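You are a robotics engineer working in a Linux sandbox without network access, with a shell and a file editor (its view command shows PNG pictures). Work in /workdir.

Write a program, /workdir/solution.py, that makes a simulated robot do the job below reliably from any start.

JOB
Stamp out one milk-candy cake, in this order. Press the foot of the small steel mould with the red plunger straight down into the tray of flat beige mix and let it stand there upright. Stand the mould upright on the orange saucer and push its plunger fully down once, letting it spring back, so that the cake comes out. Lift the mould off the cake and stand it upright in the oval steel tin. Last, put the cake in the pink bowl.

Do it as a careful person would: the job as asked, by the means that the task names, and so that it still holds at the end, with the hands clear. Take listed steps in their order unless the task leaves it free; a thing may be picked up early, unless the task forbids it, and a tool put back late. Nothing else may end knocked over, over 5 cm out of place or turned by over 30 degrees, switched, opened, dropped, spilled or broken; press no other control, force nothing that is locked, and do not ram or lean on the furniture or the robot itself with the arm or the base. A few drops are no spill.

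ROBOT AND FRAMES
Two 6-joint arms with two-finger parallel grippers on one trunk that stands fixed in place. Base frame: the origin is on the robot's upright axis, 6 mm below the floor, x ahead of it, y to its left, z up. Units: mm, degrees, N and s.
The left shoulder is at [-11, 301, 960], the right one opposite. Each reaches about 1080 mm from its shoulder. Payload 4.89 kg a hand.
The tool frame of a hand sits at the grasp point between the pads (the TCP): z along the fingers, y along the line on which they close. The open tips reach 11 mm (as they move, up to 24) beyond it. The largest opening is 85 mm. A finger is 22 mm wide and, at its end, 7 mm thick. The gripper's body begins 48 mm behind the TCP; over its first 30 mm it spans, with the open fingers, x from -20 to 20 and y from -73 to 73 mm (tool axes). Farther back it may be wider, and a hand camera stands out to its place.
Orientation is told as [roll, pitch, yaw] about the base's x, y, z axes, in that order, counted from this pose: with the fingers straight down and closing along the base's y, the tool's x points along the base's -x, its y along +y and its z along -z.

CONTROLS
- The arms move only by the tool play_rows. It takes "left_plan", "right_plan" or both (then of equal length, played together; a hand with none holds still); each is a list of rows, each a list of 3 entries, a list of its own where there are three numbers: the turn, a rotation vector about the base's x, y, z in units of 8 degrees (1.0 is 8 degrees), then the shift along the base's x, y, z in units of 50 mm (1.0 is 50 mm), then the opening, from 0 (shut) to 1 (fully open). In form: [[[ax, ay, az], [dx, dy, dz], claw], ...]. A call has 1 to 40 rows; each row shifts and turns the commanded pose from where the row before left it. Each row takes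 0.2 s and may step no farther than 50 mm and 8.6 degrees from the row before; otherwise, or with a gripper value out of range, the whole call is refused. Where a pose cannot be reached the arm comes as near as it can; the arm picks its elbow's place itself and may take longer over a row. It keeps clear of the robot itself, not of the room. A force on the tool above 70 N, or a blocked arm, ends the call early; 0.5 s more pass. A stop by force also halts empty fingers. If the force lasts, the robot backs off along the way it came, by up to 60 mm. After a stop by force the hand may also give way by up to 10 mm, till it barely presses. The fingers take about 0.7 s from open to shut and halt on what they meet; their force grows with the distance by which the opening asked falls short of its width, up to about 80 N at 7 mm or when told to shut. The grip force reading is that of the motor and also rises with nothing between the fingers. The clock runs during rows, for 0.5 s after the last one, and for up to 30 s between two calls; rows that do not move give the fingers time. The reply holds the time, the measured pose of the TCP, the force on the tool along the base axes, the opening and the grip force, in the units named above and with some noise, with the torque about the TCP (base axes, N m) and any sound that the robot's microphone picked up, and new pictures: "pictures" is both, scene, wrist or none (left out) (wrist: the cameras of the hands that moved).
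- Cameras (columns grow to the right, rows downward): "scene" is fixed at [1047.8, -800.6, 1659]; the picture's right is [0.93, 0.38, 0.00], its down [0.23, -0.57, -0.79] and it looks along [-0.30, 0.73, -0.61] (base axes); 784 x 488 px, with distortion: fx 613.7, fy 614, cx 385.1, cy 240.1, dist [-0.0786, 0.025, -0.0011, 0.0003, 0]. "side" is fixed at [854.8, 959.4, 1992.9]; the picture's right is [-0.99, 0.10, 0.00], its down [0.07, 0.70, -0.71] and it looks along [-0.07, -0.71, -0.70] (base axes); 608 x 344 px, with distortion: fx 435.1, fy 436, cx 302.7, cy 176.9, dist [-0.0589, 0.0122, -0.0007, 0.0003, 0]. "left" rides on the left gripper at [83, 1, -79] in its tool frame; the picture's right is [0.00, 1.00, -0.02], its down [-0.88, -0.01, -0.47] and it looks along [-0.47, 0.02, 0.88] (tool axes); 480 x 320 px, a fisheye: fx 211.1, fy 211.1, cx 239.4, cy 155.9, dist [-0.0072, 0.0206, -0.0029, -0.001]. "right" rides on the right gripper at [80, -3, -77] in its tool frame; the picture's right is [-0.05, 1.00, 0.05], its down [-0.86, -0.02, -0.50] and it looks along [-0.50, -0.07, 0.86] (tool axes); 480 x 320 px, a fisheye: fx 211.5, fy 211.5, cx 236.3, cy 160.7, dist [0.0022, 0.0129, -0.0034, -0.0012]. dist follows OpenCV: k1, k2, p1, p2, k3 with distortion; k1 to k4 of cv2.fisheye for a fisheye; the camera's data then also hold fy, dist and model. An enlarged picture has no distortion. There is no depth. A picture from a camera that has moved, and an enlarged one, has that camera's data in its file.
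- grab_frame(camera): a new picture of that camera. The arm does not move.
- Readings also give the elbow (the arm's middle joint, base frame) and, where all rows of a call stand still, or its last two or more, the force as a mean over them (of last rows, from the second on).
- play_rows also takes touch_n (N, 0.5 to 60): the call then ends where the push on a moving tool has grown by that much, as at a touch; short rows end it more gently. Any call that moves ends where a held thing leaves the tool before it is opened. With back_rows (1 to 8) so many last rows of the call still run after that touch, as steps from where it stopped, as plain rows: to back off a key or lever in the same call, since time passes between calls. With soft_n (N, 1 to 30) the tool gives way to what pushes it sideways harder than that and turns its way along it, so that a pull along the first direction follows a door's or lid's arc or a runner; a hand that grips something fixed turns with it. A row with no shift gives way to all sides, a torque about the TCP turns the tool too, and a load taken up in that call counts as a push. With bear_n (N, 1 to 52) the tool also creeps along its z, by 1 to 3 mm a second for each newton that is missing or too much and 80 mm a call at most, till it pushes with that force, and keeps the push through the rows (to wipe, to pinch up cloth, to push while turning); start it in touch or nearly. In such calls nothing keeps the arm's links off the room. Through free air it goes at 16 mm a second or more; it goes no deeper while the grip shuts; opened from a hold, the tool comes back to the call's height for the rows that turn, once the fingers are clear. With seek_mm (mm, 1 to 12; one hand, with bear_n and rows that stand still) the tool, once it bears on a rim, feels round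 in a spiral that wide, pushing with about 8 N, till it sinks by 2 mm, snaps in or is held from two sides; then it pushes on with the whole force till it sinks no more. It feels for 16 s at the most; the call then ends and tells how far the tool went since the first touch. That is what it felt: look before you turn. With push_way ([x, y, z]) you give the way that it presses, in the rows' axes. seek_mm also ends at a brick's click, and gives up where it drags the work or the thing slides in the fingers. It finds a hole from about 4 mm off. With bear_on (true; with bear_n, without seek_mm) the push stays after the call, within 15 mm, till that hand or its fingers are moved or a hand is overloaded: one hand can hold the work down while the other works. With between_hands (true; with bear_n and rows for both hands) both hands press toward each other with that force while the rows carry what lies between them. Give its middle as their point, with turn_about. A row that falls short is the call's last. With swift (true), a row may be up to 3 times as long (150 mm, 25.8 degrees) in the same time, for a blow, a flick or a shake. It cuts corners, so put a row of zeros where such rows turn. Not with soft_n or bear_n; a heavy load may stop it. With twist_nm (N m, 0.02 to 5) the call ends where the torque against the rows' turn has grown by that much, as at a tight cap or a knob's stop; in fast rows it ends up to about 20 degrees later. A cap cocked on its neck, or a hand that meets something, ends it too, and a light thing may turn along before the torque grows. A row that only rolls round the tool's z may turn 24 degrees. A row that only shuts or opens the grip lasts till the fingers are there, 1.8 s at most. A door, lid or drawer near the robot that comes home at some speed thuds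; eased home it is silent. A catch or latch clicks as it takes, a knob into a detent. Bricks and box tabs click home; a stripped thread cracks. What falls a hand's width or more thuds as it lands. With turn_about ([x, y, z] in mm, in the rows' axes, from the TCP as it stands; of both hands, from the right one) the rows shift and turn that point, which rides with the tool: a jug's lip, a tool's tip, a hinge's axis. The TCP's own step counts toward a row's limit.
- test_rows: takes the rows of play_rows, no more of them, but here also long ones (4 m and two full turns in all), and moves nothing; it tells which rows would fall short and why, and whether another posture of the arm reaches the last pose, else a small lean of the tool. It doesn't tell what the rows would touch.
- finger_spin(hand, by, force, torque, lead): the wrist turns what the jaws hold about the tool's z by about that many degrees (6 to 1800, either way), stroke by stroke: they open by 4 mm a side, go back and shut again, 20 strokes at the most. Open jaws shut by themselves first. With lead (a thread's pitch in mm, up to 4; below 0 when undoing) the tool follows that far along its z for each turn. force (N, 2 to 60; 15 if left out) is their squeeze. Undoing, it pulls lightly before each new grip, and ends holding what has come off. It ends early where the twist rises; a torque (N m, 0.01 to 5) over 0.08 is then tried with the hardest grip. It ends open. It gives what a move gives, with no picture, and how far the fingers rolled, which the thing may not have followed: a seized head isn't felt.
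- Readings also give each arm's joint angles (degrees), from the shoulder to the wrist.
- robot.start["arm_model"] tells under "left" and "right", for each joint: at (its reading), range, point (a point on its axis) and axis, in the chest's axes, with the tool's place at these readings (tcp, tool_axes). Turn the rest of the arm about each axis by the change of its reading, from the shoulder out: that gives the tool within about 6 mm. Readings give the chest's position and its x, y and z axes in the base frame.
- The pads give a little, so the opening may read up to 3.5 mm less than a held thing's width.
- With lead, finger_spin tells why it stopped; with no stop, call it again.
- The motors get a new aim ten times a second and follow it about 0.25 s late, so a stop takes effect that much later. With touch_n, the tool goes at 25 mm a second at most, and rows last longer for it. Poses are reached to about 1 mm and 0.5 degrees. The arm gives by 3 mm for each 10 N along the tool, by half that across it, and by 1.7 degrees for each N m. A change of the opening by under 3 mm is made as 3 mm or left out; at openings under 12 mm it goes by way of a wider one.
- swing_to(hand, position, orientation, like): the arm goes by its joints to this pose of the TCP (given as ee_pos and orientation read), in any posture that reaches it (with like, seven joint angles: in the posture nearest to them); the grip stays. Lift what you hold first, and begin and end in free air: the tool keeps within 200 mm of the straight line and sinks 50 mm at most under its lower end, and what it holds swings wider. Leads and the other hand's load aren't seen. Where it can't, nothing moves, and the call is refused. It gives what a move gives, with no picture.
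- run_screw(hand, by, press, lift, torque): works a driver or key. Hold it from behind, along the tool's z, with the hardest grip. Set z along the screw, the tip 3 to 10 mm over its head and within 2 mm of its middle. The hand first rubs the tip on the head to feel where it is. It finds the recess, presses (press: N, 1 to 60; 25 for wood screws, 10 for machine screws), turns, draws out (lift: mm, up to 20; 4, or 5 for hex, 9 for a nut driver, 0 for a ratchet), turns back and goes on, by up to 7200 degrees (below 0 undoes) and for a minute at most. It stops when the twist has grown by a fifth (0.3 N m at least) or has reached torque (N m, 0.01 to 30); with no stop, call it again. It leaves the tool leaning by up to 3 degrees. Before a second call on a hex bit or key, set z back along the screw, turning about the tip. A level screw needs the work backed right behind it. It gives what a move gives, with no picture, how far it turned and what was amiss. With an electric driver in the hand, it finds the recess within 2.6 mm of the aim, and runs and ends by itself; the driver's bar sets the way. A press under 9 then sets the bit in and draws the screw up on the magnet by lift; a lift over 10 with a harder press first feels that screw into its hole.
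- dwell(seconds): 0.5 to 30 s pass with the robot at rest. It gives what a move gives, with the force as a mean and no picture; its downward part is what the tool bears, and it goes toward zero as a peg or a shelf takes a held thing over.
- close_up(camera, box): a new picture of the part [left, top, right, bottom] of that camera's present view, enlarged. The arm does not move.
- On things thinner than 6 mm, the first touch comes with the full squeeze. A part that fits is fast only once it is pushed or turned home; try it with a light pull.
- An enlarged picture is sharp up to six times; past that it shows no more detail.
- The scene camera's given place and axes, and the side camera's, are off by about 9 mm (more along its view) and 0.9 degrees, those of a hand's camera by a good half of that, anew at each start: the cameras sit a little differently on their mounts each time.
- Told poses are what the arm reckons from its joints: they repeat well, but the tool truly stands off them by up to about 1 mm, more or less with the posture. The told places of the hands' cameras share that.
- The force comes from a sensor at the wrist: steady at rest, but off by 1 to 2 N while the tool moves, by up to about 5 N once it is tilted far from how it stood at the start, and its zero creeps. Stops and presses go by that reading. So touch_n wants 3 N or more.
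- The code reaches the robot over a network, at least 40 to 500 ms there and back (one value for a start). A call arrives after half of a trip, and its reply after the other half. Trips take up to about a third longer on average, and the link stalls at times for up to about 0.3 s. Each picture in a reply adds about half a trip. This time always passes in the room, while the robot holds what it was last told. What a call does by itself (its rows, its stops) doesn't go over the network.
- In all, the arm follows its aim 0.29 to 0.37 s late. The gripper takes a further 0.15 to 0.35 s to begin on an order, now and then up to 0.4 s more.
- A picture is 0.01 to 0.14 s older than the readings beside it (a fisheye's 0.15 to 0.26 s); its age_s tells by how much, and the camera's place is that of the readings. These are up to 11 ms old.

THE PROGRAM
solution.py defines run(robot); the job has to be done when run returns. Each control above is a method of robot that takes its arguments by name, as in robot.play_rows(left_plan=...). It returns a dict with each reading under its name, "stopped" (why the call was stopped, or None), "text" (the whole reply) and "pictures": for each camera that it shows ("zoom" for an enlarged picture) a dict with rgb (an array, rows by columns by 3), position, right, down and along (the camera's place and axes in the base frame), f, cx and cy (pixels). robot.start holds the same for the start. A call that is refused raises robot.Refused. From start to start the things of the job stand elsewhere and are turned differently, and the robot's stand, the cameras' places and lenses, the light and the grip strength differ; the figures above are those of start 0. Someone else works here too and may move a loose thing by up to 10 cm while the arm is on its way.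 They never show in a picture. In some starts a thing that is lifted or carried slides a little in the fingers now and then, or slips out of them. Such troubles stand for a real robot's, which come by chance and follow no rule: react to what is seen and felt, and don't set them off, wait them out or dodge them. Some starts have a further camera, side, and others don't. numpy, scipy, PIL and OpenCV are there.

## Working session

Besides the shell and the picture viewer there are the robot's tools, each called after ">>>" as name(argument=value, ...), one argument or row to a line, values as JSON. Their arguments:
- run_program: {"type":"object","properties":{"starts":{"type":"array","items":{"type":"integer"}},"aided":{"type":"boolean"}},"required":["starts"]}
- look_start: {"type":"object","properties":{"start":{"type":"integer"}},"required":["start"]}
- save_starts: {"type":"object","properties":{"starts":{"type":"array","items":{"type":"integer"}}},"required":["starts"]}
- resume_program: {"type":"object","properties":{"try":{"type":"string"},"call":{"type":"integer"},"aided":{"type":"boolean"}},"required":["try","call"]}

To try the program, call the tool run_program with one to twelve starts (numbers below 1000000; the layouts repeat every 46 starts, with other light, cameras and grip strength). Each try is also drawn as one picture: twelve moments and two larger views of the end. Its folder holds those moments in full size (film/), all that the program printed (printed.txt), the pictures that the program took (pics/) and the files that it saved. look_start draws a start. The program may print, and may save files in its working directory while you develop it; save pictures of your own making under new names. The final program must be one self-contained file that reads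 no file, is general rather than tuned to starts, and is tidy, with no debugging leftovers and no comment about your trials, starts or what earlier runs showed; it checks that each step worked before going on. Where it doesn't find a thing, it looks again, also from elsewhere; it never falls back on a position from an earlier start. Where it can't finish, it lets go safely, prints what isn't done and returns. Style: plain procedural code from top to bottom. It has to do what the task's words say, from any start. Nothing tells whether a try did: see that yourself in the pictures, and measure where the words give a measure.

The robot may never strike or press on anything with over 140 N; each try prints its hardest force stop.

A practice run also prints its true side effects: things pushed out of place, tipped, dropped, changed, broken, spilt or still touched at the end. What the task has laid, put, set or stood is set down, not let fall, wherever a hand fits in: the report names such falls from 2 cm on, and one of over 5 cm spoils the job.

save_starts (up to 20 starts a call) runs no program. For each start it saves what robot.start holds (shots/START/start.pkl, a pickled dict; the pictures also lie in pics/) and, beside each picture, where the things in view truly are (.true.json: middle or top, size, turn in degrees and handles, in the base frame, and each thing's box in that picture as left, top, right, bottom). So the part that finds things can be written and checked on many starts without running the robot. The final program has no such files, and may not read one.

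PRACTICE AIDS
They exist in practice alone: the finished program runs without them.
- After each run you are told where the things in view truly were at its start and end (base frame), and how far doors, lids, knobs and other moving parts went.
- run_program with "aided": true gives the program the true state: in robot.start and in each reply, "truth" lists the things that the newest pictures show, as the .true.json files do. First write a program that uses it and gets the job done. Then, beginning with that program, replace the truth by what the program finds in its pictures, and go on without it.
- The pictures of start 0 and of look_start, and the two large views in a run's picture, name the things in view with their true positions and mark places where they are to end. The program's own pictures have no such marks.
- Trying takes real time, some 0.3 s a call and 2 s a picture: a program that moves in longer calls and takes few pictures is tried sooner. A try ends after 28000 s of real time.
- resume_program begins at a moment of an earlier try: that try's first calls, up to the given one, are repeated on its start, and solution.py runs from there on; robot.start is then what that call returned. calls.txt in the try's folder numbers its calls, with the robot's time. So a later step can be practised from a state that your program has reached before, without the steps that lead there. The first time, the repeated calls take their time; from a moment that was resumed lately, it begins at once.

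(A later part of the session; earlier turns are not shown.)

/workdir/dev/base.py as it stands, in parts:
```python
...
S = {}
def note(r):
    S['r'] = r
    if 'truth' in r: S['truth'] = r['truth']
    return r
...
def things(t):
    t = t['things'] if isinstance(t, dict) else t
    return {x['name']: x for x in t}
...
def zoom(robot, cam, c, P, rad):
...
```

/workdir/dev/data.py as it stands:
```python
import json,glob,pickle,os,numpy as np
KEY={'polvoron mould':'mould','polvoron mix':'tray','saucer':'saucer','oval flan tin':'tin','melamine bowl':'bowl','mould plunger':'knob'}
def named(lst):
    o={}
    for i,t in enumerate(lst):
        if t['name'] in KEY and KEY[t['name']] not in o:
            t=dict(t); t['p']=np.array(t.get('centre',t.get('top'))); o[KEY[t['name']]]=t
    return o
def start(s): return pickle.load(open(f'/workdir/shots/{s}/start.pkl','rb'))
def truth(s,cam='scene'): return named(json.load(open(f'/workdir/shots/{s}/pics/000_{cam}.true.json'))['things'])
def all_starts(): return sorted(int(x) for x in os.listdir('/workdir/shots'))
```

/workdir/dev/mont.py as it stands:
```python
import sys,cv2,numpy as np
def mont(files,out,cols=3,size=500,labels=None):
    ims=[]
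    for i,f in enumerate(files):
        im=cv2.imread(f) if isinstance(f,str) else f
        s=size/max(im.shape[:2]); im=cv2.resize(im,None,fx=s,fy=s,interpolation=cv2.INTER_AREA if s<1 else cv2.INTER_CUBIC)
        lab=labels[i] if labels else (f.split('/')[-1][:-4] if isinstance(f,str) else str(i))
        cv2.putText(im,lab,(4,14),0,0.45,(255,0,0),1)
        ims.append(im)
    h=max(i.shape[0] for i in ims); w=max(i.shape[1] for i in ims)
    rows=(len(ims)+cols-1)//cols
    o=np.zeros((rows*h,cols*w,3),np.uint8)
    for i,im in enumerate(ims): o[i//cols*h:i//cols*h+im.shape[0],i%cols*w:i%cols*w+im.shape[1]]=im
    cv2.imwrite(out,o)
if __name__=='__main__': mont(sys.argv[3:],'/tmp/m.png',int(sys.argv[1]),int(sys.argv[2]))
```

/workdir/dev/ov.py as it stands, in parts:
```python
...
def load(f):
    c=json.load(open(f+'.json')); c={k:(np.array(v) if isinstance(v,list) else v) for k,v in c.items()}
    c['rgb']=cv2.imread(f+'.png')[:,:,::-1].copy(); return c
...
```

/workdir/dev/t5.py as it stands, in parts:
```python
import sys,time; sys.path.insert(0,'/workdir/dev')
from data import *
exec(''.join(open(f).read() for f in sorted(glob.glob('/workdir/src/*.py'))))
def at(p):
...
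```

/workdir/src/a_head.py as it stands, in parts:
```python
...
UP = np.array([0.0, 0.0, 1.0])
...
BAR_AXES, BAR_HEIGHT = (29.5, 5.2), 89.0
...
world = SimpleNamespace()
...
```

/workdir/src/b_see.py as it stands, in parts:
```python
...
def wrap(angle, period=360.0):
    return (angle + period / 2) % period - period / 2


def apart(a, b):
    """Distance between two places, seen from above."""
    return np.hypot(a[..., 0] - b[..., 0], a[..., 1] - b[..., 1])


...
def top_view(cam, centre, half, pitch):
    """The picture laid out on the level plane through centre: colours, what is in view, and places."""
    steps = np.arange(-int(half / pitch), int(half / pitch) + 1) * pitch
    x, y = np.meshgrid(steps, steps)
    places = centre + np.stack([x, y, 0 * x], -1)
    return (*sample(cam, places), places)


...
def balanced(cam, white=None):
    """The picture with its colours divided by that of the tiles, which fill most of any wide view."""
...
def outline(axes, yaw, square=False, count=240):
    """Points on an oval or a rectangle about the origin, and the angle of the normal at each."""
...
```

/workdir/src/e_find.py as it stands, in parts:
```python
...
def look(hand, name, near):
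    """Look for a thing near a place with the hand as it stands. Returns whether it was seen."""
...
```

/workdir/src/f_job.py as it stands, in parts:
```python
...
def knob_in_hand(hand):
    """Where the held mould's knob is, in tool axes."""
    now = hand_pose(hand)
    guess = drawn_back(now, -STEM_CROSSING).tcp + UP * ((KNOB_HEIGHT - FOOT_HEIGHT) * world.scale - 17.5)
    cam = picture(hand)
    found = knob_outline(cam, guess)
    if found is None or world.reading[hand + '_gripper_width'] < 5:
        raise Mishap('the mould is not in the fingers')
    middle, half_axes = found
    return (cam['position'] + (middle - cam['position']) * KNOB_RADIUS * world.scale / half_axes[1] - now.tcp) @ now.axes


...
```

```bash
cd /workdir; cat > dev/brief.sh <<'E'
#!/bin/sh
# brief.sh RUN [starts]: only the notable lines
r=$1; shift
for d in ${@:-$(ls -d /workdir/runs/${r}_* | sed 's/.*start//' | sort -n)}; do echo "== $d"; grep -v '^ *$' /workdir/runs/${r}_start$d/printed.txt | grep -E '!!|False|Trying|Stuck|Mishap|Error|Not done|END|plunger |floor|release' | grep -v 'raise ' | cut -c1-170 | awk '/look.*False/{n++; if(n>2)next} {print} END{if(n>2)print "   failed looks:",n}'; done
E
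chmod +x dev/brief.sh; dev/brief.sh 011; for s in 1 3 5 6 7; do echo == $s; grep 'look . mould' runs/011_start$s/printed.txt | tail -3 | cut -c1-150; done; grep -h -E 'slide|touch at' runs/011_*/printed.txt | cut -c1-32 | paste - - - - - -
```

```text
== 1
<run_path>.Stuck: the mould does not stay in one place
END calls 57 pics 33 t 112.5 scale 0.877 counter 820.7 {'right': array([ 0.6,  2.4, -3.6]), 'left': array([-6.5, -4.8,  1.4])} cpu 21
== 2
   49 look r tray False sw328 t45 h147
   77 look l saucer False sw20 t45 h134
plunger True 12.2 13.0 [-1.0, -0.5, 3.9] True
floor True [ 0.2  0.1 -0.8] [0.3, -1.2, 0.7]
release left 35.0 35.0 [10.5 -5.8  5. ]
END calls 156 pics 61 t 372.7 scale 1.024 counter 944.1 {'right': array([ 0.1, -1.8, -3.8]), 'left': array([2.2, 0.8, 8.9])} cpu 28
   failed looks: 4
== 3
   49 look l tray False sw39 t45 h146
<run_path>.Stuck: the mould does not stay in one place
END calls 82 pics 45 t 142.6 scale 1.003 counter 927.2 {'right': array([-2.7, -0.7, -1.8]), 'left': array([-5.1, -2. , -5. ])} cpu 23
== 4
   51 look r tray False sw328 t45 h147
   79 look l saucer False sw51 t45 h133
plunger True 9.3 12.7 [1.2, 0.5, 8.8] True
<run_path>.Stuck: the plunger did not go down to its stop
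END calls 99 pics 42 t 237.5 scale 1.002 counter 916.9 {'left': array([-3. ,  5.7, -2.8]), 'right': array([4.3, 6.5, 4.2])} cpu 21
== 5
<run_path>.Stuck: the mould does not stay in one place
END calls 49 pics 32 t 73.4 scale 1.013 counter 917.7 {'left': array([ 0.5, -1.4, -5. ])} cpu 18
== 6
   40 look r tray False sw322 t45 h146
   69 look l saucer False sw21 t45 h133
plunger True 9.1 12.7 [-0.3, -1.3, 3.1] True
<run_path>.Stuck: the plunger did not go down to its stop
END calls 89 pics 41 t 177.5 scale 1.000 counter 918.0 {'right': array([3.2, 3.5, 3.6]), 'left': array([ 7.2,  0.3, -9.2])} cpu 20
== 7
<run_path>.Stuck: the mould does not stay in one place
END calls 50 pics 32 t 77.4 scale 0.917 counter 842.5 {'right': array([-3.3, -0.8, -0.8])} cpu 19
== 17
   69 look l saucer False sw33 t45 h132
plunger True 15.2 12.6 [0.3, 0.6, 2.9] True
   130 look r tin False sw334 t45 h132
floor True [-0.  -0.1 -4.9] [-0.4, 0.8, 1.5]
release left 35.0 35.0 [ 3.4 -2.1 10.4]
END calls 173 pics 71 t 376.8 scale 0.993 counter 916.7 {'right': array([-5. , -3.2,  4.3]), 'left': array([-4.3,  0.9,  2.8])} cpu 28
== 23
   70 look r saucer False sw284 t46 h129
plunger True 11.0 11.3 [1.1, -1.9, 3.6] True
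   106 look r tin False sw346 t45 h127
floor True [ 0.6  0.2 -1.8] [1.4, -0.8, 0.5]
release right 25.0 22.5 [ 1.4 -3.7  2.3]
END calls 145 pics 60 t 300.2 scale 0.890 counter 808.9 {'right': array([1.2, 0.7, 2. ])} cpu 26
== 25
   51 look r tray False sw328 t45 h146
   80 look l saucer False sw20 t45 h133
plunger True 12.0 12.8 [0.1, -2.3, 4.2] True
<run_path>.Stuck: the tin is not to be seen where and as it should be
END calls 176 pics 67 t 514.2 scale 1.009 counter 926.6 {'right': array([-6.7,  1.9, 10.2]), 'left': array([-6.7,  0.8,  3.7])} cpu 69
   failed looks: 15
== 1
   51 look r mould True sw278 t45 h170 [ 603.4 -117.9  820.7] yaw 167 sc 0.36 sz 0.000 d 0.6 kz 0.1 | err [-0.6  2.1] 1.7 yaw 4 tilt 0
   54 look r mould True sw309 t45 h170 [ 602.6 -118.2  820.7] yaw 161 sc 0.30 sz 0.000 d 0.8 kz 0.6 | err [-1.4  1.8] 1.7 yaw -2 tilt 0
   57 look r mould True sw301 t45 h170 [ 603.  -118.1  820.7] yaw 9 sc 0.29 sz 0.000 d 0.3 kz 0.5 | err [-1.   1.9] 1.7 yaw 26 tilt 0
== 3
   76 look l mould True sw45 t45 h170 [744.3 183.7 945.7] yaw 41 sc 0.30 sz 0.000 d 0.7 kz 0.2 | err [-1.7  0.7] -1.3 yaw 22 tilt 0
   79 look l mould True sw70 t45 h170 [744.2 183.1 945.7] yaw 21 sc 0.37 sz 0.000 d 0.6 kz -0.0 | err [-1.8  0.1] -1.3 yaw 2 tilt 0
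   82 look l mould True sw45 t45 h170 [744.5 183.6 945.7] yaw 41 sc 0.30 sz 0.000 d 0.6 kz 0.2 | err [-1.5  0.6] -1.3 yaw 22 tilt 0
== 5
   43 look l mould True sw30 t45 h170 [942.2  21.5 917.7] yaw 30 sc 0.38 sz 0.000 d 0.3 kz 1.2 | err [-0.8  1.5] -0.3 yaw 4 tilt 0
   46 look l mould True sw61 t45 h170 [942.2  21.3 917.7] yaw 5 sc 0.28 sz 0.000 d 0.2 kz 0.8 | err [-0.8  1.3] -0.3 yaw -21 tilt 0
   49 look l mould True sw30 t45 h170 [942.2  21.4 917.7] yaw 30 sc 0.37 sz 0.000 d 0.2 kz 1.0 | err [-0.8  1.4] -0.3 yaw 4 tilt 0
== 6
   77 look l mould True sw25 t45 h169 [831.5 280.5 923.5] yaw 17 sc 0.42 sz 0.000 d 1.0 kz 2.8 | err [1.5 1.5] -2.5 yaw 0 tilt 0
   80 look l mould True sw28 t45 h173 [830.6 280.1 923.5] yaw 16 sc 0.48 sz 0.000 d 0.9 kz 1.5 | err [0.6 1.1] -2.5 yaw -1 tilt 0
   89 look l mould True sw28 t45 h173 [830.6 280.  923.5] yaw 16 sc 0.48 sz 0.000 d 0.0 kz 1.7 | err [0.6 1. ] -2.5 yaw -1 tilt 0
== 7
   44 look r mould True sw252 t45 h170 [ 635.5 -202.2  842.5] yaw 175 sc 0.40 sz 0.000 d 0.8 kz 0.8 | err [-1.5  0.8] 0.5 yaw 4 tilt 0
   47 look r mould True sw335 t45 h170 [ 636.  -202.5  842.5] yaw 17 sc 0.27 sz 0.000 d 0.6 kz 1.1 | err [-1.   0.5] 0.5 yaw 26 tilt 0
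   50 look r mould True sw253 t45 h169 [ 635.7 -202.   842.5] yaw 175 sc 0.40 sz 0.000 d 0.6 kz 0.8 | err [-1.3  1. ] 0.5 yaw 4 tilt 0
slide [-0.1  0.  -0.2]	touch at [-0.3  0.1  0.8] [1.5, 	slide [ 0.1 -0.3 -0.4]	touch at [ 0.2  0.1 -0.5] [-0.4,	slide [-6.4  0.4 -0.9]	touch at [-0.1 -0.4  3.2] [-1.0,
slide [ 0.3  0.4 -0.1]	touch at [0.4 0.4 0.7] [0.9, -0.	slide [-0.2 -0.  -0.4]	touch at [-0.2 -0.5  0.7] [2.9, 	slide [-0.3  0.4  0.2]	touch at [-0.2  0.2 -0.5] [0.1, 
slide [-0.4 -0.3  1. ]	touch at [ 0.4 -0.2  0.2] [-0.2,	slide [0.2 0.6 0.2]	touch at [ 0.1 -0.6  0.1] [-1.4,	slide [ 0.3 -0.5 -0.3]	touch at [ 0.3 -0.3  0.5] [1.0, 
slide [ 0.1 -0.4  1.7]	touch at [ 0.3  0.6 -0. ] [1.2, 	slide [-0.6 -0.1  0.6]	touch at [-0.2 -0.2  0.4] [0.6, 	slide [-0.4  0.4  0.8]	touch at [ 0.2  0.  -0.7] [0.8, 
slide [-0.1 -0.1  0.3]	touch at [-0.1 -0.   0. ] [-1.5,	slide [-0.5 -0.7  0.4]	touch at [-0.5  0.4  0.5] [0.9, 	slide [ 0.2 -0.4  0.1]	touch at [ 0.9  0.8 -0.5] [0.7, 
slide [0.  0.6 0. ]	touch at [-0.   0.4  0.2] [0.1, 	slide [0.1 0.3 0.1]	touch at [ 0.2 -0.1 -0.6] [0.7, 		
```

```bash
cd /workdir && cat > dev/rec.py <<'E'
import sys,time; sys.path.insert(0,'/workdir/dev')
from data import *
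from mont import mont
exec(''.join(open(f).read() for f in sorted(glob.glob('/workdir/src/*.py'))))
np.set_printoptions(suppress=True,linewidth=200,precision=1)
def loadpic(run,call):
    f=[x for x in glob.glob(f'{run}/pics/{call:03d}_*.png')][0][:-4]
    c=json.load(open(f+'.json')); c={k:(np.array(v) if isinstance(v,list) else v) for k,v in c.items()}
    c['rgb']=cv2.imread(f+'.png')[:,:,::-1].copy(); c['zoom']='zoom' in f; return c
def looks(pat,name):
    """yields (tag, record, wide, last zoom or None) and sets world"""
    for run in sorted(sum((glob.glob(f'/workdir/runs/{p}') for p in pat.split(',')),[])):
        if not os.path.exists(run+'/looks.pkl'): continue
        for L in pickle.load(open(run+'/looks.pkl','rb')):
            if L['name'] not in name.split(','): continue
            try: P=[loadpic(run,c) for c in L['pics']]
            except IndexError: continue
            world.base={'left':np.array([60,420,960.]),'right':np.array([60,-420,960.])}
            world.counter,world.scale,world.things=L['counter'],L['scale'],dict(L['things'])
            w=balanced(P[0]); P=[w]+[balanced(p,w['white']) for p in P[1:]]
            if L['error'] is not None: P=[dict(p,position=p['position']+L['pose'].axes@L['error']) for p in P]
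            yield f"{run.split('/')[-1].replace('start','')}:{L['pics'][0]}",L,P[0],(P[-1] if len(P)>1 else None)
def show(im,g=170): return np.ascontiguousarray(np.clip(im*g,0,255).astype(np.uint8)[:,:,::-1])
E
python3 - <<'E'
exec(open('/workdir/dev/rec.py').read())
ims=[];lab=[];seen={}
for tag,L,w,z in looks('011_*','mould'):
    m=L['things']['mould']; T=L['truth']['mould']; e=wrap(m.yaw-T['yaw'],180); key=(tag.split(':')[0],abs(e)>8)
    if key in seen or not(abs(e)>8 or (L['pose'].tcp[2]-world.counter<125 and len(ims)<9)): continue
    seen[key]=1; k=world.scale
    im,_,pl=top_view(z,m.place+UP*BAR_HEIGHT*k,45,0.25); im=show(im)
    pts=outline(np.array(BAR_AXES)*k,T['yaw'],True,60)[0][:,:2]/0.25+180
    for q in pts: cv2.circle(im,tuple(q.round().astype(int)),1,(0,255,0),-1)
    ims.append(im); lab.append(f'{tag} {e:.0f}')
mont(ims[:12],'/tmp/m.png',4,360,lab)
E
grep -E '^9[0-9] ' runs/011_start4/moves.txt | cut -c1-230; grep -A4 push_pl runs/011_start4/printed.txt | head -4; grep 'look . tray' runs/011_start3/printed.txt;  grep 'look . tin' runs/011_start25/printed.txt | head -4
```

```text
91 t219.6 left n4 [633.6, 403.8, 1090.0] [0.2, 44.9, -132.1] F[1.2, -0.4, 0.1] w0.0 gf53.9 q[1.0, 3.8, 0.0, 113.2, 150.4, 122.0, -141.0] None []
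92 t221.9 left n6 [667.1, 441.6, 1070.3] [0.2, 44.9, -132.1] F[1.1, -0.2, 0.3] w0.0 gf53.3 q[-3.4, 8.7, 0.0, 111.4, 155.7, 119.5, -145.2] None []
93 t228.5 left n36 [667.2, 440.4, 1051.0] [0.4, 46.0, -131.8] F[1.2, 0.5, 8.8] w0.0 gf72.6 q[-3.1, 10.5, 0.0, 113.3, 160.3, 120.3, -145.3] stopped in row 29 (left hand): the force on the tool changed by as much as was asked; the c
94 t231.2 left n9 [667.1, 440.8, 1051.1] [0.7, 45.6, -131.6] F[2.3, -1.1, 9.3] w0.0 gf73.0 q[-3.3, 10.3, 0.0, 113.2, 159.8, 119.8, -145.1] None []
95 t233.7 left n8 [667.4, 440.9, 1067.6] [-0.3, 44.5, -132.3] F[1.0, -0.6, -0.6] w0.0 gf53.4 q[-3.3, 9.0, 0.0, 111.2, 155.0, 119.6, -145.0] None []
96 t235.4 left n4 [667.3, 441.0, 1072.7] [0.2, 44.8, -131.4] F[1.1, -0.3, -0.5] w0.0 gf53.5 q[-3.2, 8.7, 0.0, 110.9, 154.7, 119.9, -144.4] None []
97 t237.5 left n6 [634.0, 404.5, 1089.7] [-0.7, 45.1, -132.6] F[0.9, -0.1, -0.5] w48.5 gf0.0 q[1.2, 4.1, 0.0, 112.9, 150.0, 122.6, -141.0] None []
[87 t213] push_plunger
   90 look l mould True sw49 t45 h173 [674.1 447.9 922.5] yaw 146 sc 0.53 sz 0.000 d 0.6 kz -0.7 | err [-0.9  0.9] -0.5 yaw -2 tilt 0
plunger True 9.3 12.7 [1.2, 0.5, 8.8] True
   99 look l mould True sw49 t45 h173 [673.6 447.6 922.5] yaw 146 sc 0.53 sz 0.000 d 0.6 kz -0.6 | err [-0.4  0.6] -0.5 yaw -2 tilt 0
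   24 look r tray True sw334 t45 h353 [742.4 206.4 945.7] yaw 174 sc 0.82 sz 1.000 d 25.7 | err [-6.6  3.4] 17.7 yaw 1 tilt 0
   43 look l tray True sw32 t45 h170 [749.7 202.5 945.7] yaw 174 sc 0.67 sz 1.000 d 8.3 | err [ 0.7 -0.5] 17.7 yaw 1 tilt 0
   45 look l tray True sw39 t45 h170 [747.  184.9 945.7] yaw 84 sc 0.68 sz 1.000 d 17.8 | err [ -2.  -18.1] 17.7 yaw -89 tilt 0
   47 look l tray True sw46 t45 h171 [745.6 183.5 945.7] yaw 84 sc 0.65 sz 1.000 d 2.0 | err [ -3.4 -19.5] 17.7 yaw -89 tilt 0
   49 look l tray False sw39 t45 h146
   18 look r tin True sw325 t25 h353 [ 793.1 -356.4  930.6] yaw 84 sc 0.80 sz 0.980 d 18.2 | err [1.1 1.6] 2.6 yaw 5 tilt 0
   115 look l tin False sw343 t50 h170
   117 look l tin False sw333 t50 h353
   122 look l tin False sw35 t50 h354
```

View /tmp/m.png

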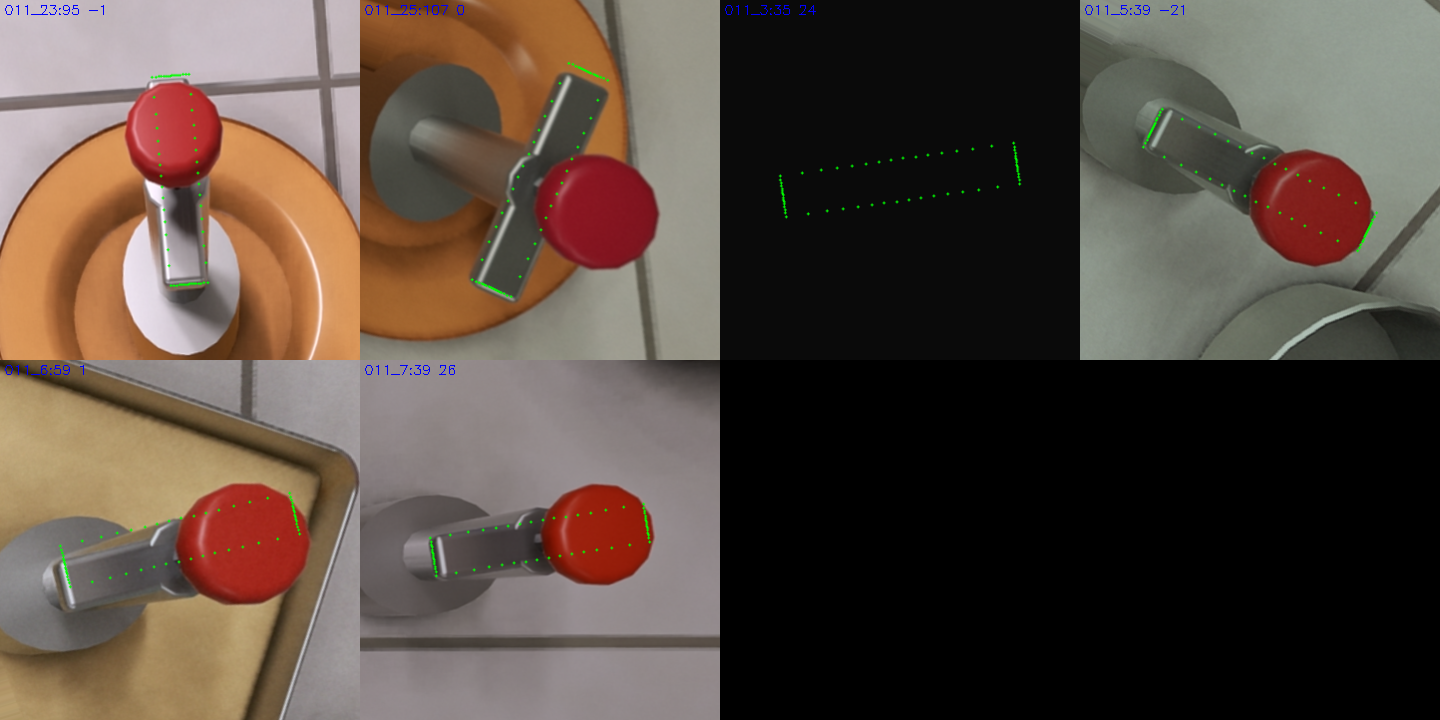

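```bash
cd /workdir && ls runs/011_start25/pics/*.png | wc -l; ls runs/011_start3/pics/*.png | sed 's/.*\///' | tr '\n' ' '; python3 - <<'E'
exec(open('/workdir/dev/rec.py').read())
ims=[];lab=[]
for tag,L,w,z in looks('011_start25,011_start3,011_start2,011_start23','tin,tray,bowl,saucer'):
    if L['holder']: ims.append(show(w['rgb'])); lab.append(tag+L['name']+str(L['ok']))
print(lab)
mont(ims[:12],'/tmp/m.png',3,480,lab)
E
cat > dev/e7.py <<'E'
def run(robot):
    note(robot.start); h='left'; S[h]=0
    r=note(robot.play_rows(left_plan=[[[0,0,0],[0,0,0],0]]*3, pictures='both'))
    T=things(r['truth']); m=np.array(T['polvoron mould']['centre']); print(T['mould plunger'],T['polvoron mould'])
    for c in r['pictures']:
        if c!='right': zoom(robot,c,r['pictures'][c],m+[0,0,20],90)
    for i in range(14):
        r=note(robot.play_rows(left_plan=[[[0,0,0],[0,0,-1.5/50],0]]+[[[0,0,0],[0,0,0],0]]*3, pictures='wrist'))
        T=things(r['truth'])
        print(r['left_ee_pos'],r['left_force'],r['left_torque'],T.get('mould plunger',{}).get('now'),r['stopped'])
E
cat dev/base.py dev/e7.py > solution.py
```

```text
71
000_left.png 000_right.png 000_scene.png 000_side.png 004_scene.png 005_scene.png 006_scene.png 007_scene.png 008_scene.png 013_right.png 014_zoom.png 015_zoom.png 018_right.png 019_zoom.png 020_right.png 021_zoom.png 023_right.png 026_right.png 028_right.png 035_left.png 036_zoom.png 039_left.png 040_zoom.png 042_left.png 043_zoom.png 047_left.png 053_left.png 055_left.png 058_left.png 060_left.png 061_left.png 071_left.png 072_zoom.png 074_left.png 075_zoom.png 077_left.png 079_zoom.png 081_left.png 082_zoom.png 084_left.png 085_zoom.png 088_left.png 089_zoom.png 091_left.png 092_zoom.png 094_left.png 095_zoom.png 098_left.png 099_zoom.png ['011_2:47trayTrue',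 '011_2:147bowlFalse', '011_23:41trayTrue', '011_23:45trayTrue', '011_25:45trayTrue', '011_25:47trayTrue', '011_25:51trayFalse', '011_25:122tinFalse', '011_25:131tinFalse', '011_25:149tinFalse', '011_25:159tinFalse', '011_3:43trayTrue', '011_3:47trayTrue']
```

View /tmp/m.png

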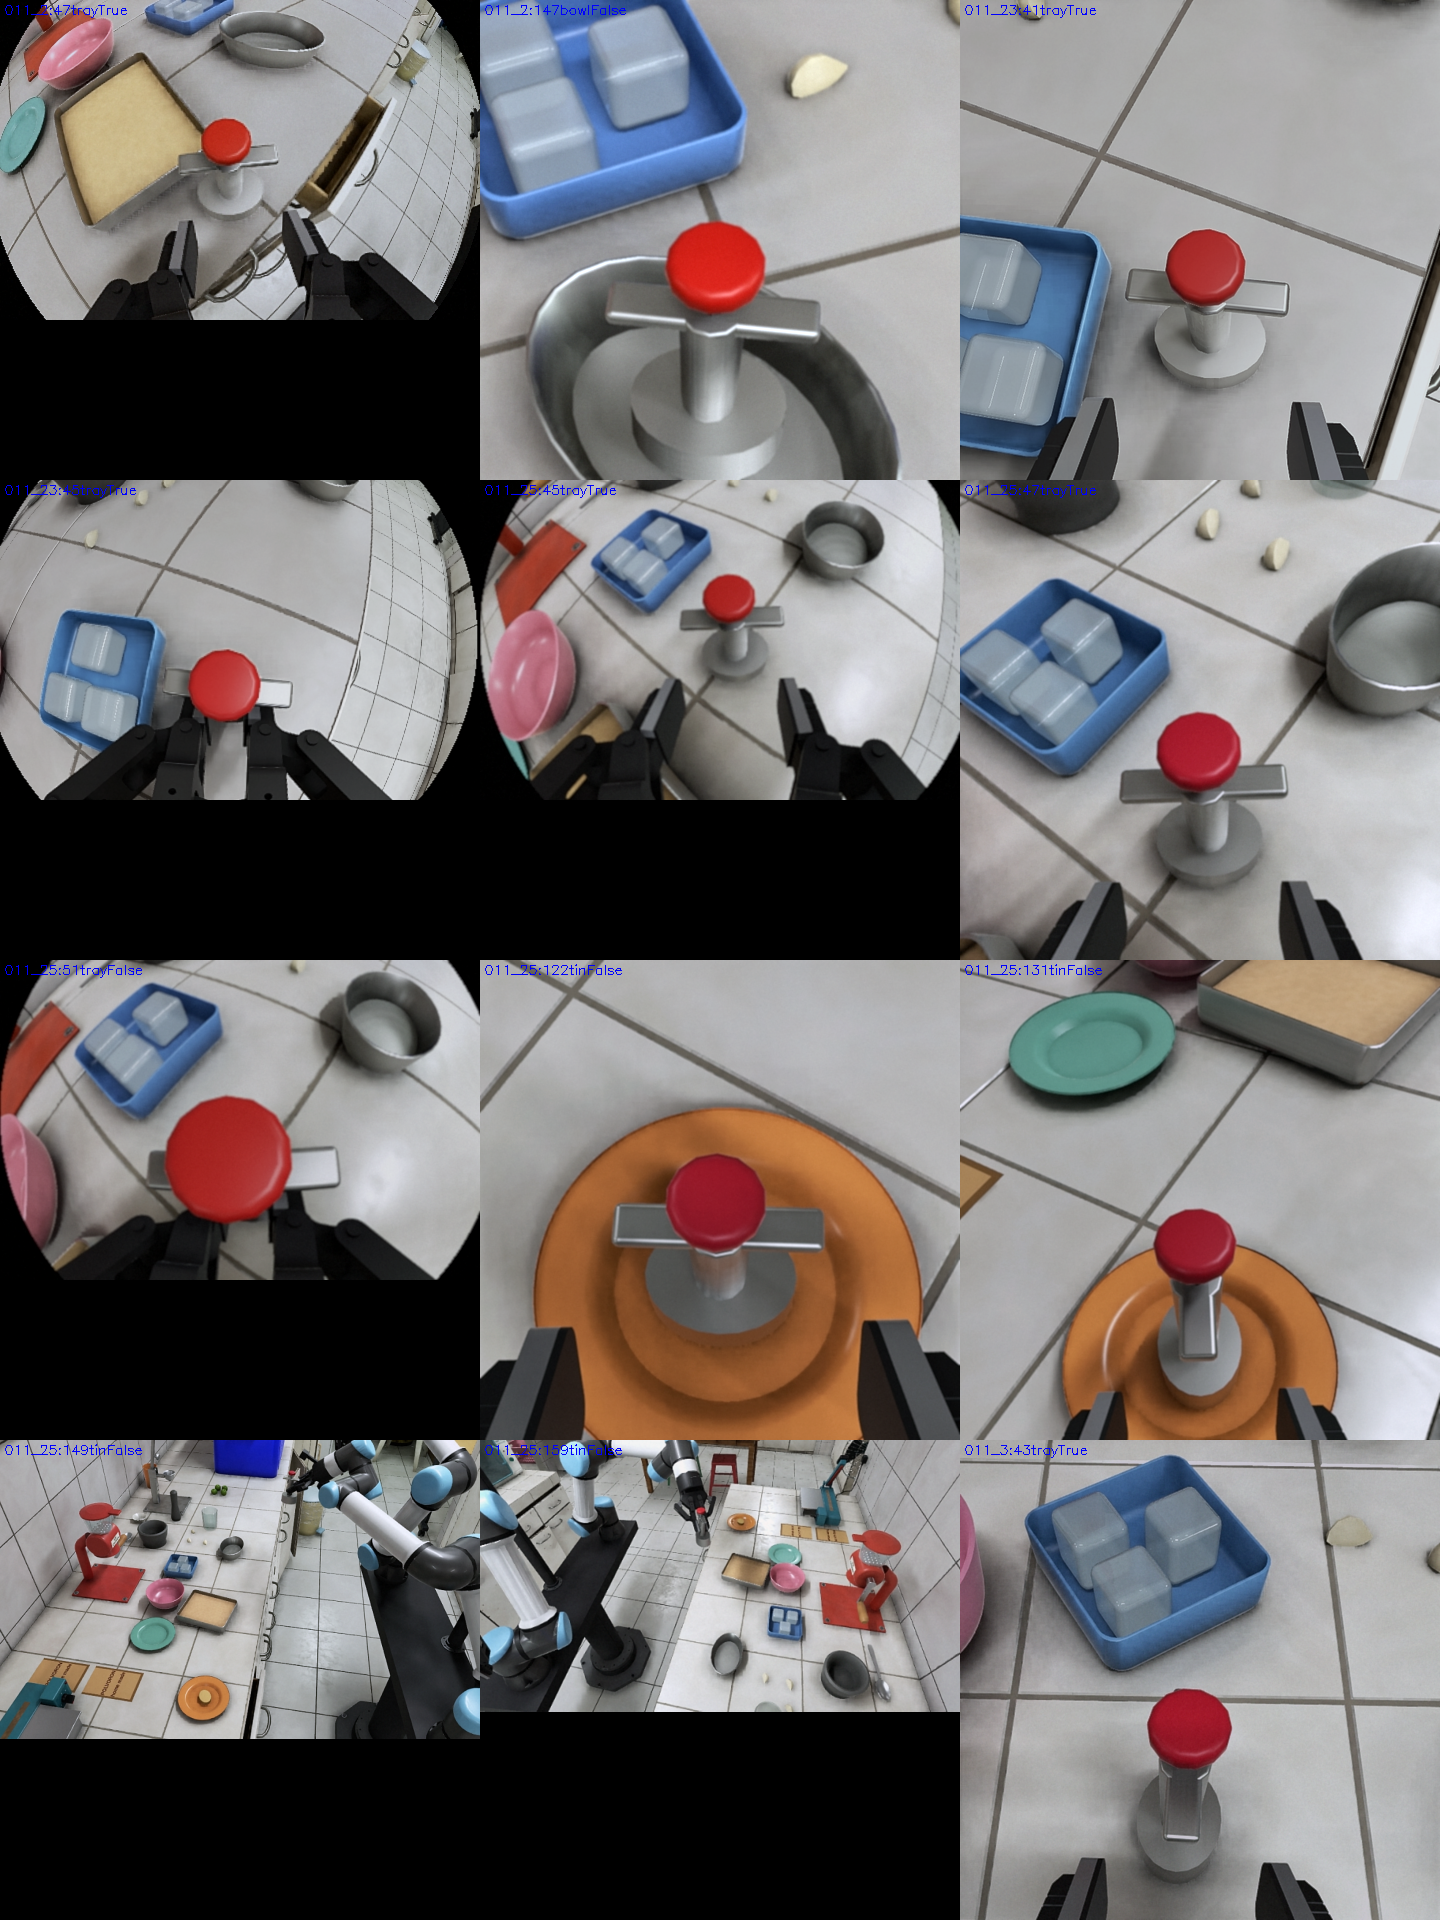

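>>> resume_program(
  try="011_start4",
  call=93,
  aided=true,
)

```text
start 4: the program ran to its end; ended at 257 s after 17 calls; force stops 0; side effects: polvoron mould plunger is still touched; picture: runs/012_start4/film.png
truly, at the start (base frame, mm): polvoron mould middle [809.0, -47.0, 962.0], turned -118.0 degrees; polvoron mix top [746.0, 145.0, 936.0], turned 172.0 degrees; saucer middle [675.0, 444.0, 927.0], turned 153.0 degrees; mould plunger middle [809.0, -47.0, 1027.0], slid to -0.0 (shut 0.0, open 13.0); oval flan tin middle [810.0, -359.0, 936.0], turned 119.0 degrees; melamine bowl middle [915.0, 138.0, 947.0], turned -174.0 degrees; tray of polvoron mix middle [746.0, 145.0, 933.0], turned 172.0 degrees
truly, at the end (base frame, mm): polvoron mould middle [674.0, 446.0, 967.0], turned -32.0 degrees; polvoron mix top [746.0, 145.0, 936.0], turned 172.0 degrees; saucer middle [674.0, 443.0, 926.0], turned 153.0 degrees; mould plunger middle [674.0, 446.0, 1019.0], slid to 12.7 (shut 0.0, open 13.0); oval flan tin middle [810.0, -359.0, 936.0], turned 119.0 degrees; melamine bowl middle [915.0, 138.0, 947.0], turned -174.0 degrees; saucer middle [897.0, 295.0, 927.0], turned -174.0 degrees; tray of polvoron mix middle [746.0, 145.0, 933.0], turned 172.0 degrees; baking cabinet right drawer middle [762.0, 456.0, 705.0], slid to 0.0 (shut 0.0, open 346.0); lined paper pouch middle [991.0, 544.0, 918.0], its own corners [[907.0, 589.0, 918.0], [918.0, 483.0, 918.0], [1076.0, 500.0, 918.0], [1065.0, 605.0, 918.0]], 100% lying open; spoon middle [788.0, 226.0, 680.0], turned 10.0 degrees
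truly, parts that move: mould plunger slides from 0 (shut) to 13 (open) mm: -0 at the start, -0 to 12.7 on the way, 12.7 at the end; bowl cabinet left drawer slides from 0 (shut) to 346 (open) mm: 0 at the start, 0 to 0 on the way, 0 at the end; bowl cabinet right drawer slides from 0 (shut) to 346 (open) mm: 0 at the start, 0 to 0 on the way, 0 at the end; baking cabinet right drawer slides from 0 (shut) to 346 (open) mm: 0 at the start, 0 to 0 on the way, 0 at the end; baking cabinet left drawer slides from 0 (shut) to 346 (open) mm: 27.9 at the start, 27.9 to 27.9 on the way, 27.9 at the end
{'name': 'mould plunger', 'centre': [674.0, 447.0, 1023.0], 'handles': [[674.0, 447.0, 1027.0]], 'moves': 'slides', 'axis': [0.0, 0.0, -1.0], 'now': 9.3, 'shut_open': [0.0, 13.0]} {'name': 'polvoron mould', 'centre': [674.0, 447.0, 968.0], 'size': [59.0, 43.0, 90.0], 'yaw': -32.0, 'tilt': 0, 'foot_top_z': [922.0, 1013.0]}
[666.9, 440.5, 1050.3] [1.7, 0.4, 9.3] [0.21, -0.05, 0.14] 9.7 None
[666.7, 440.8, 1049.1] [1.8, 0.2, 10.9] [0.17, -0.01, 0.14] 11.0 None
[667.0, 440.9, 1047.7] [1.8, -1.0, 12.2] [0.11, 0.01, 0.13] 12.3 None
[667.3, 440.5, 1047.3] [-0.4, 1.1, 14.4] [0.13, 0.04, 0.11] 12.7 None
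[667.1, 440.7, 1047.2] [1.0, -0.4, 16.6] [0.14, 0.01, 0.14] 12.7 None
[667.0, 440.7, 1047.1] [1.7, -0.3, 18.8] [0.18, -0.03, 0.15] 12.7 None
[667.0, 440.7, 1047.0] [1.4, -0.4, 22.5] [0.19, -0.05, 0.14] 12.7 None
[666.9, 440.7, 1047.0] [1.2, -0.2, 24.3] [0.22, -0.08, 0.13] 12.7 None
[667.2, 440.6, 1046.9] [-0.7, 0.1, 28.3] [0.28, -0.05, 0.16] 12.7 None
[667.0, 440.5, 1046.8] [0.8, 0.1, 30.7] [0.27, -0.12, 0.13] 12.7 None
[666.8, 440.4, 1046.7] [1.5, 0.3, 34.5] [0.32, -0.16, 0.15] 12.7 None
[667.1, 440.2, 1046.7] [-0.5, 0.8, 36.6] [0.33, -0.14, 0.13] 12.7 None
[666.6, 440.0, 1046.7] [1.5, 0.5, 38.6] [0.35, -0.16, 0.18] 12.7 None
[666.4, 439.8, 1046.6] [1.9, 0.9, 42.4] [0.35, -0.21, 0.15] 12.7 None
```

```bash
cd /workdir
python3 - <<'E'
s=open('/workdir/dev/rec.py').read()
s=s.replace("""    f=[x for x in glob.glob(f'{run}/pics/{call:03d}_*.png')][0][:-4]
""","""    calls=[int(l.split()[0]) for l in open(run+'/calls.txt') if 'close_up' in l or 'grab_frame' in l]
    f=sorted((x for x in glob.glob(f'{run}/pics/*.png') if '/000_' not in x),key=lambda x:int(x.split('/')[-1].split('_')[0]))[calls.index(call)][:-4]
""")
open('/workdir/dev/rec.py','w').write(s)
exec(s)
ims=[];lab=[];n={}
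for tag,L,w,z in looks('011_*,009_*','cake'):
    r=tag.split(':')[0]; n[r]=n.get(r,0)+1
    if n[r]==2: continue
    im,_,pl=top_view(z,L['near']+UP*13.5*world.scale,55,0.4); ims.append(show(im)); lab.append(tag)
    hsv=cv2.cvtColor(im,cv2.COLOR_RGB2HSV); d=apart(pl,L['near'])
    print(tag,(np.median(hsv[d<8],0)*[1,100,100]).round(),(np.median(hsv[(d>30)&(d<38)],0)*[1,100,100]).round())
mont(ims[::2]+ims[1::2],'/tmp/m.png',5,280,lab[::2]+lab[1::2])
E
```

```text
009_0:117 [35. 52. 85.] [24. 68. 91.]
009_0:150 [29. 61. 70.] [350.  48.  60.]
009_24:105 [ 35.  48. 120.] [ 20.  64. 105.]
009_24:134 [ 33.  50. 117.] [349.  50.  83.]
011_17:142 [38. 41. 95.] [33. 77. 86.]
011_17:170 [35. 41. 93.] [357.  46.  75.]
011_2:127 [ 30.  41. 115.] [ 29.  77. 107.]
011_2:154 [ 28.  42. 112.] [347.  48.  89.]
011_23:116 [ 25.  30. 136.] [ 27.  62. 119.]
011_23:142 [ 22.  33. 131.] [342.  43. 102.]
```

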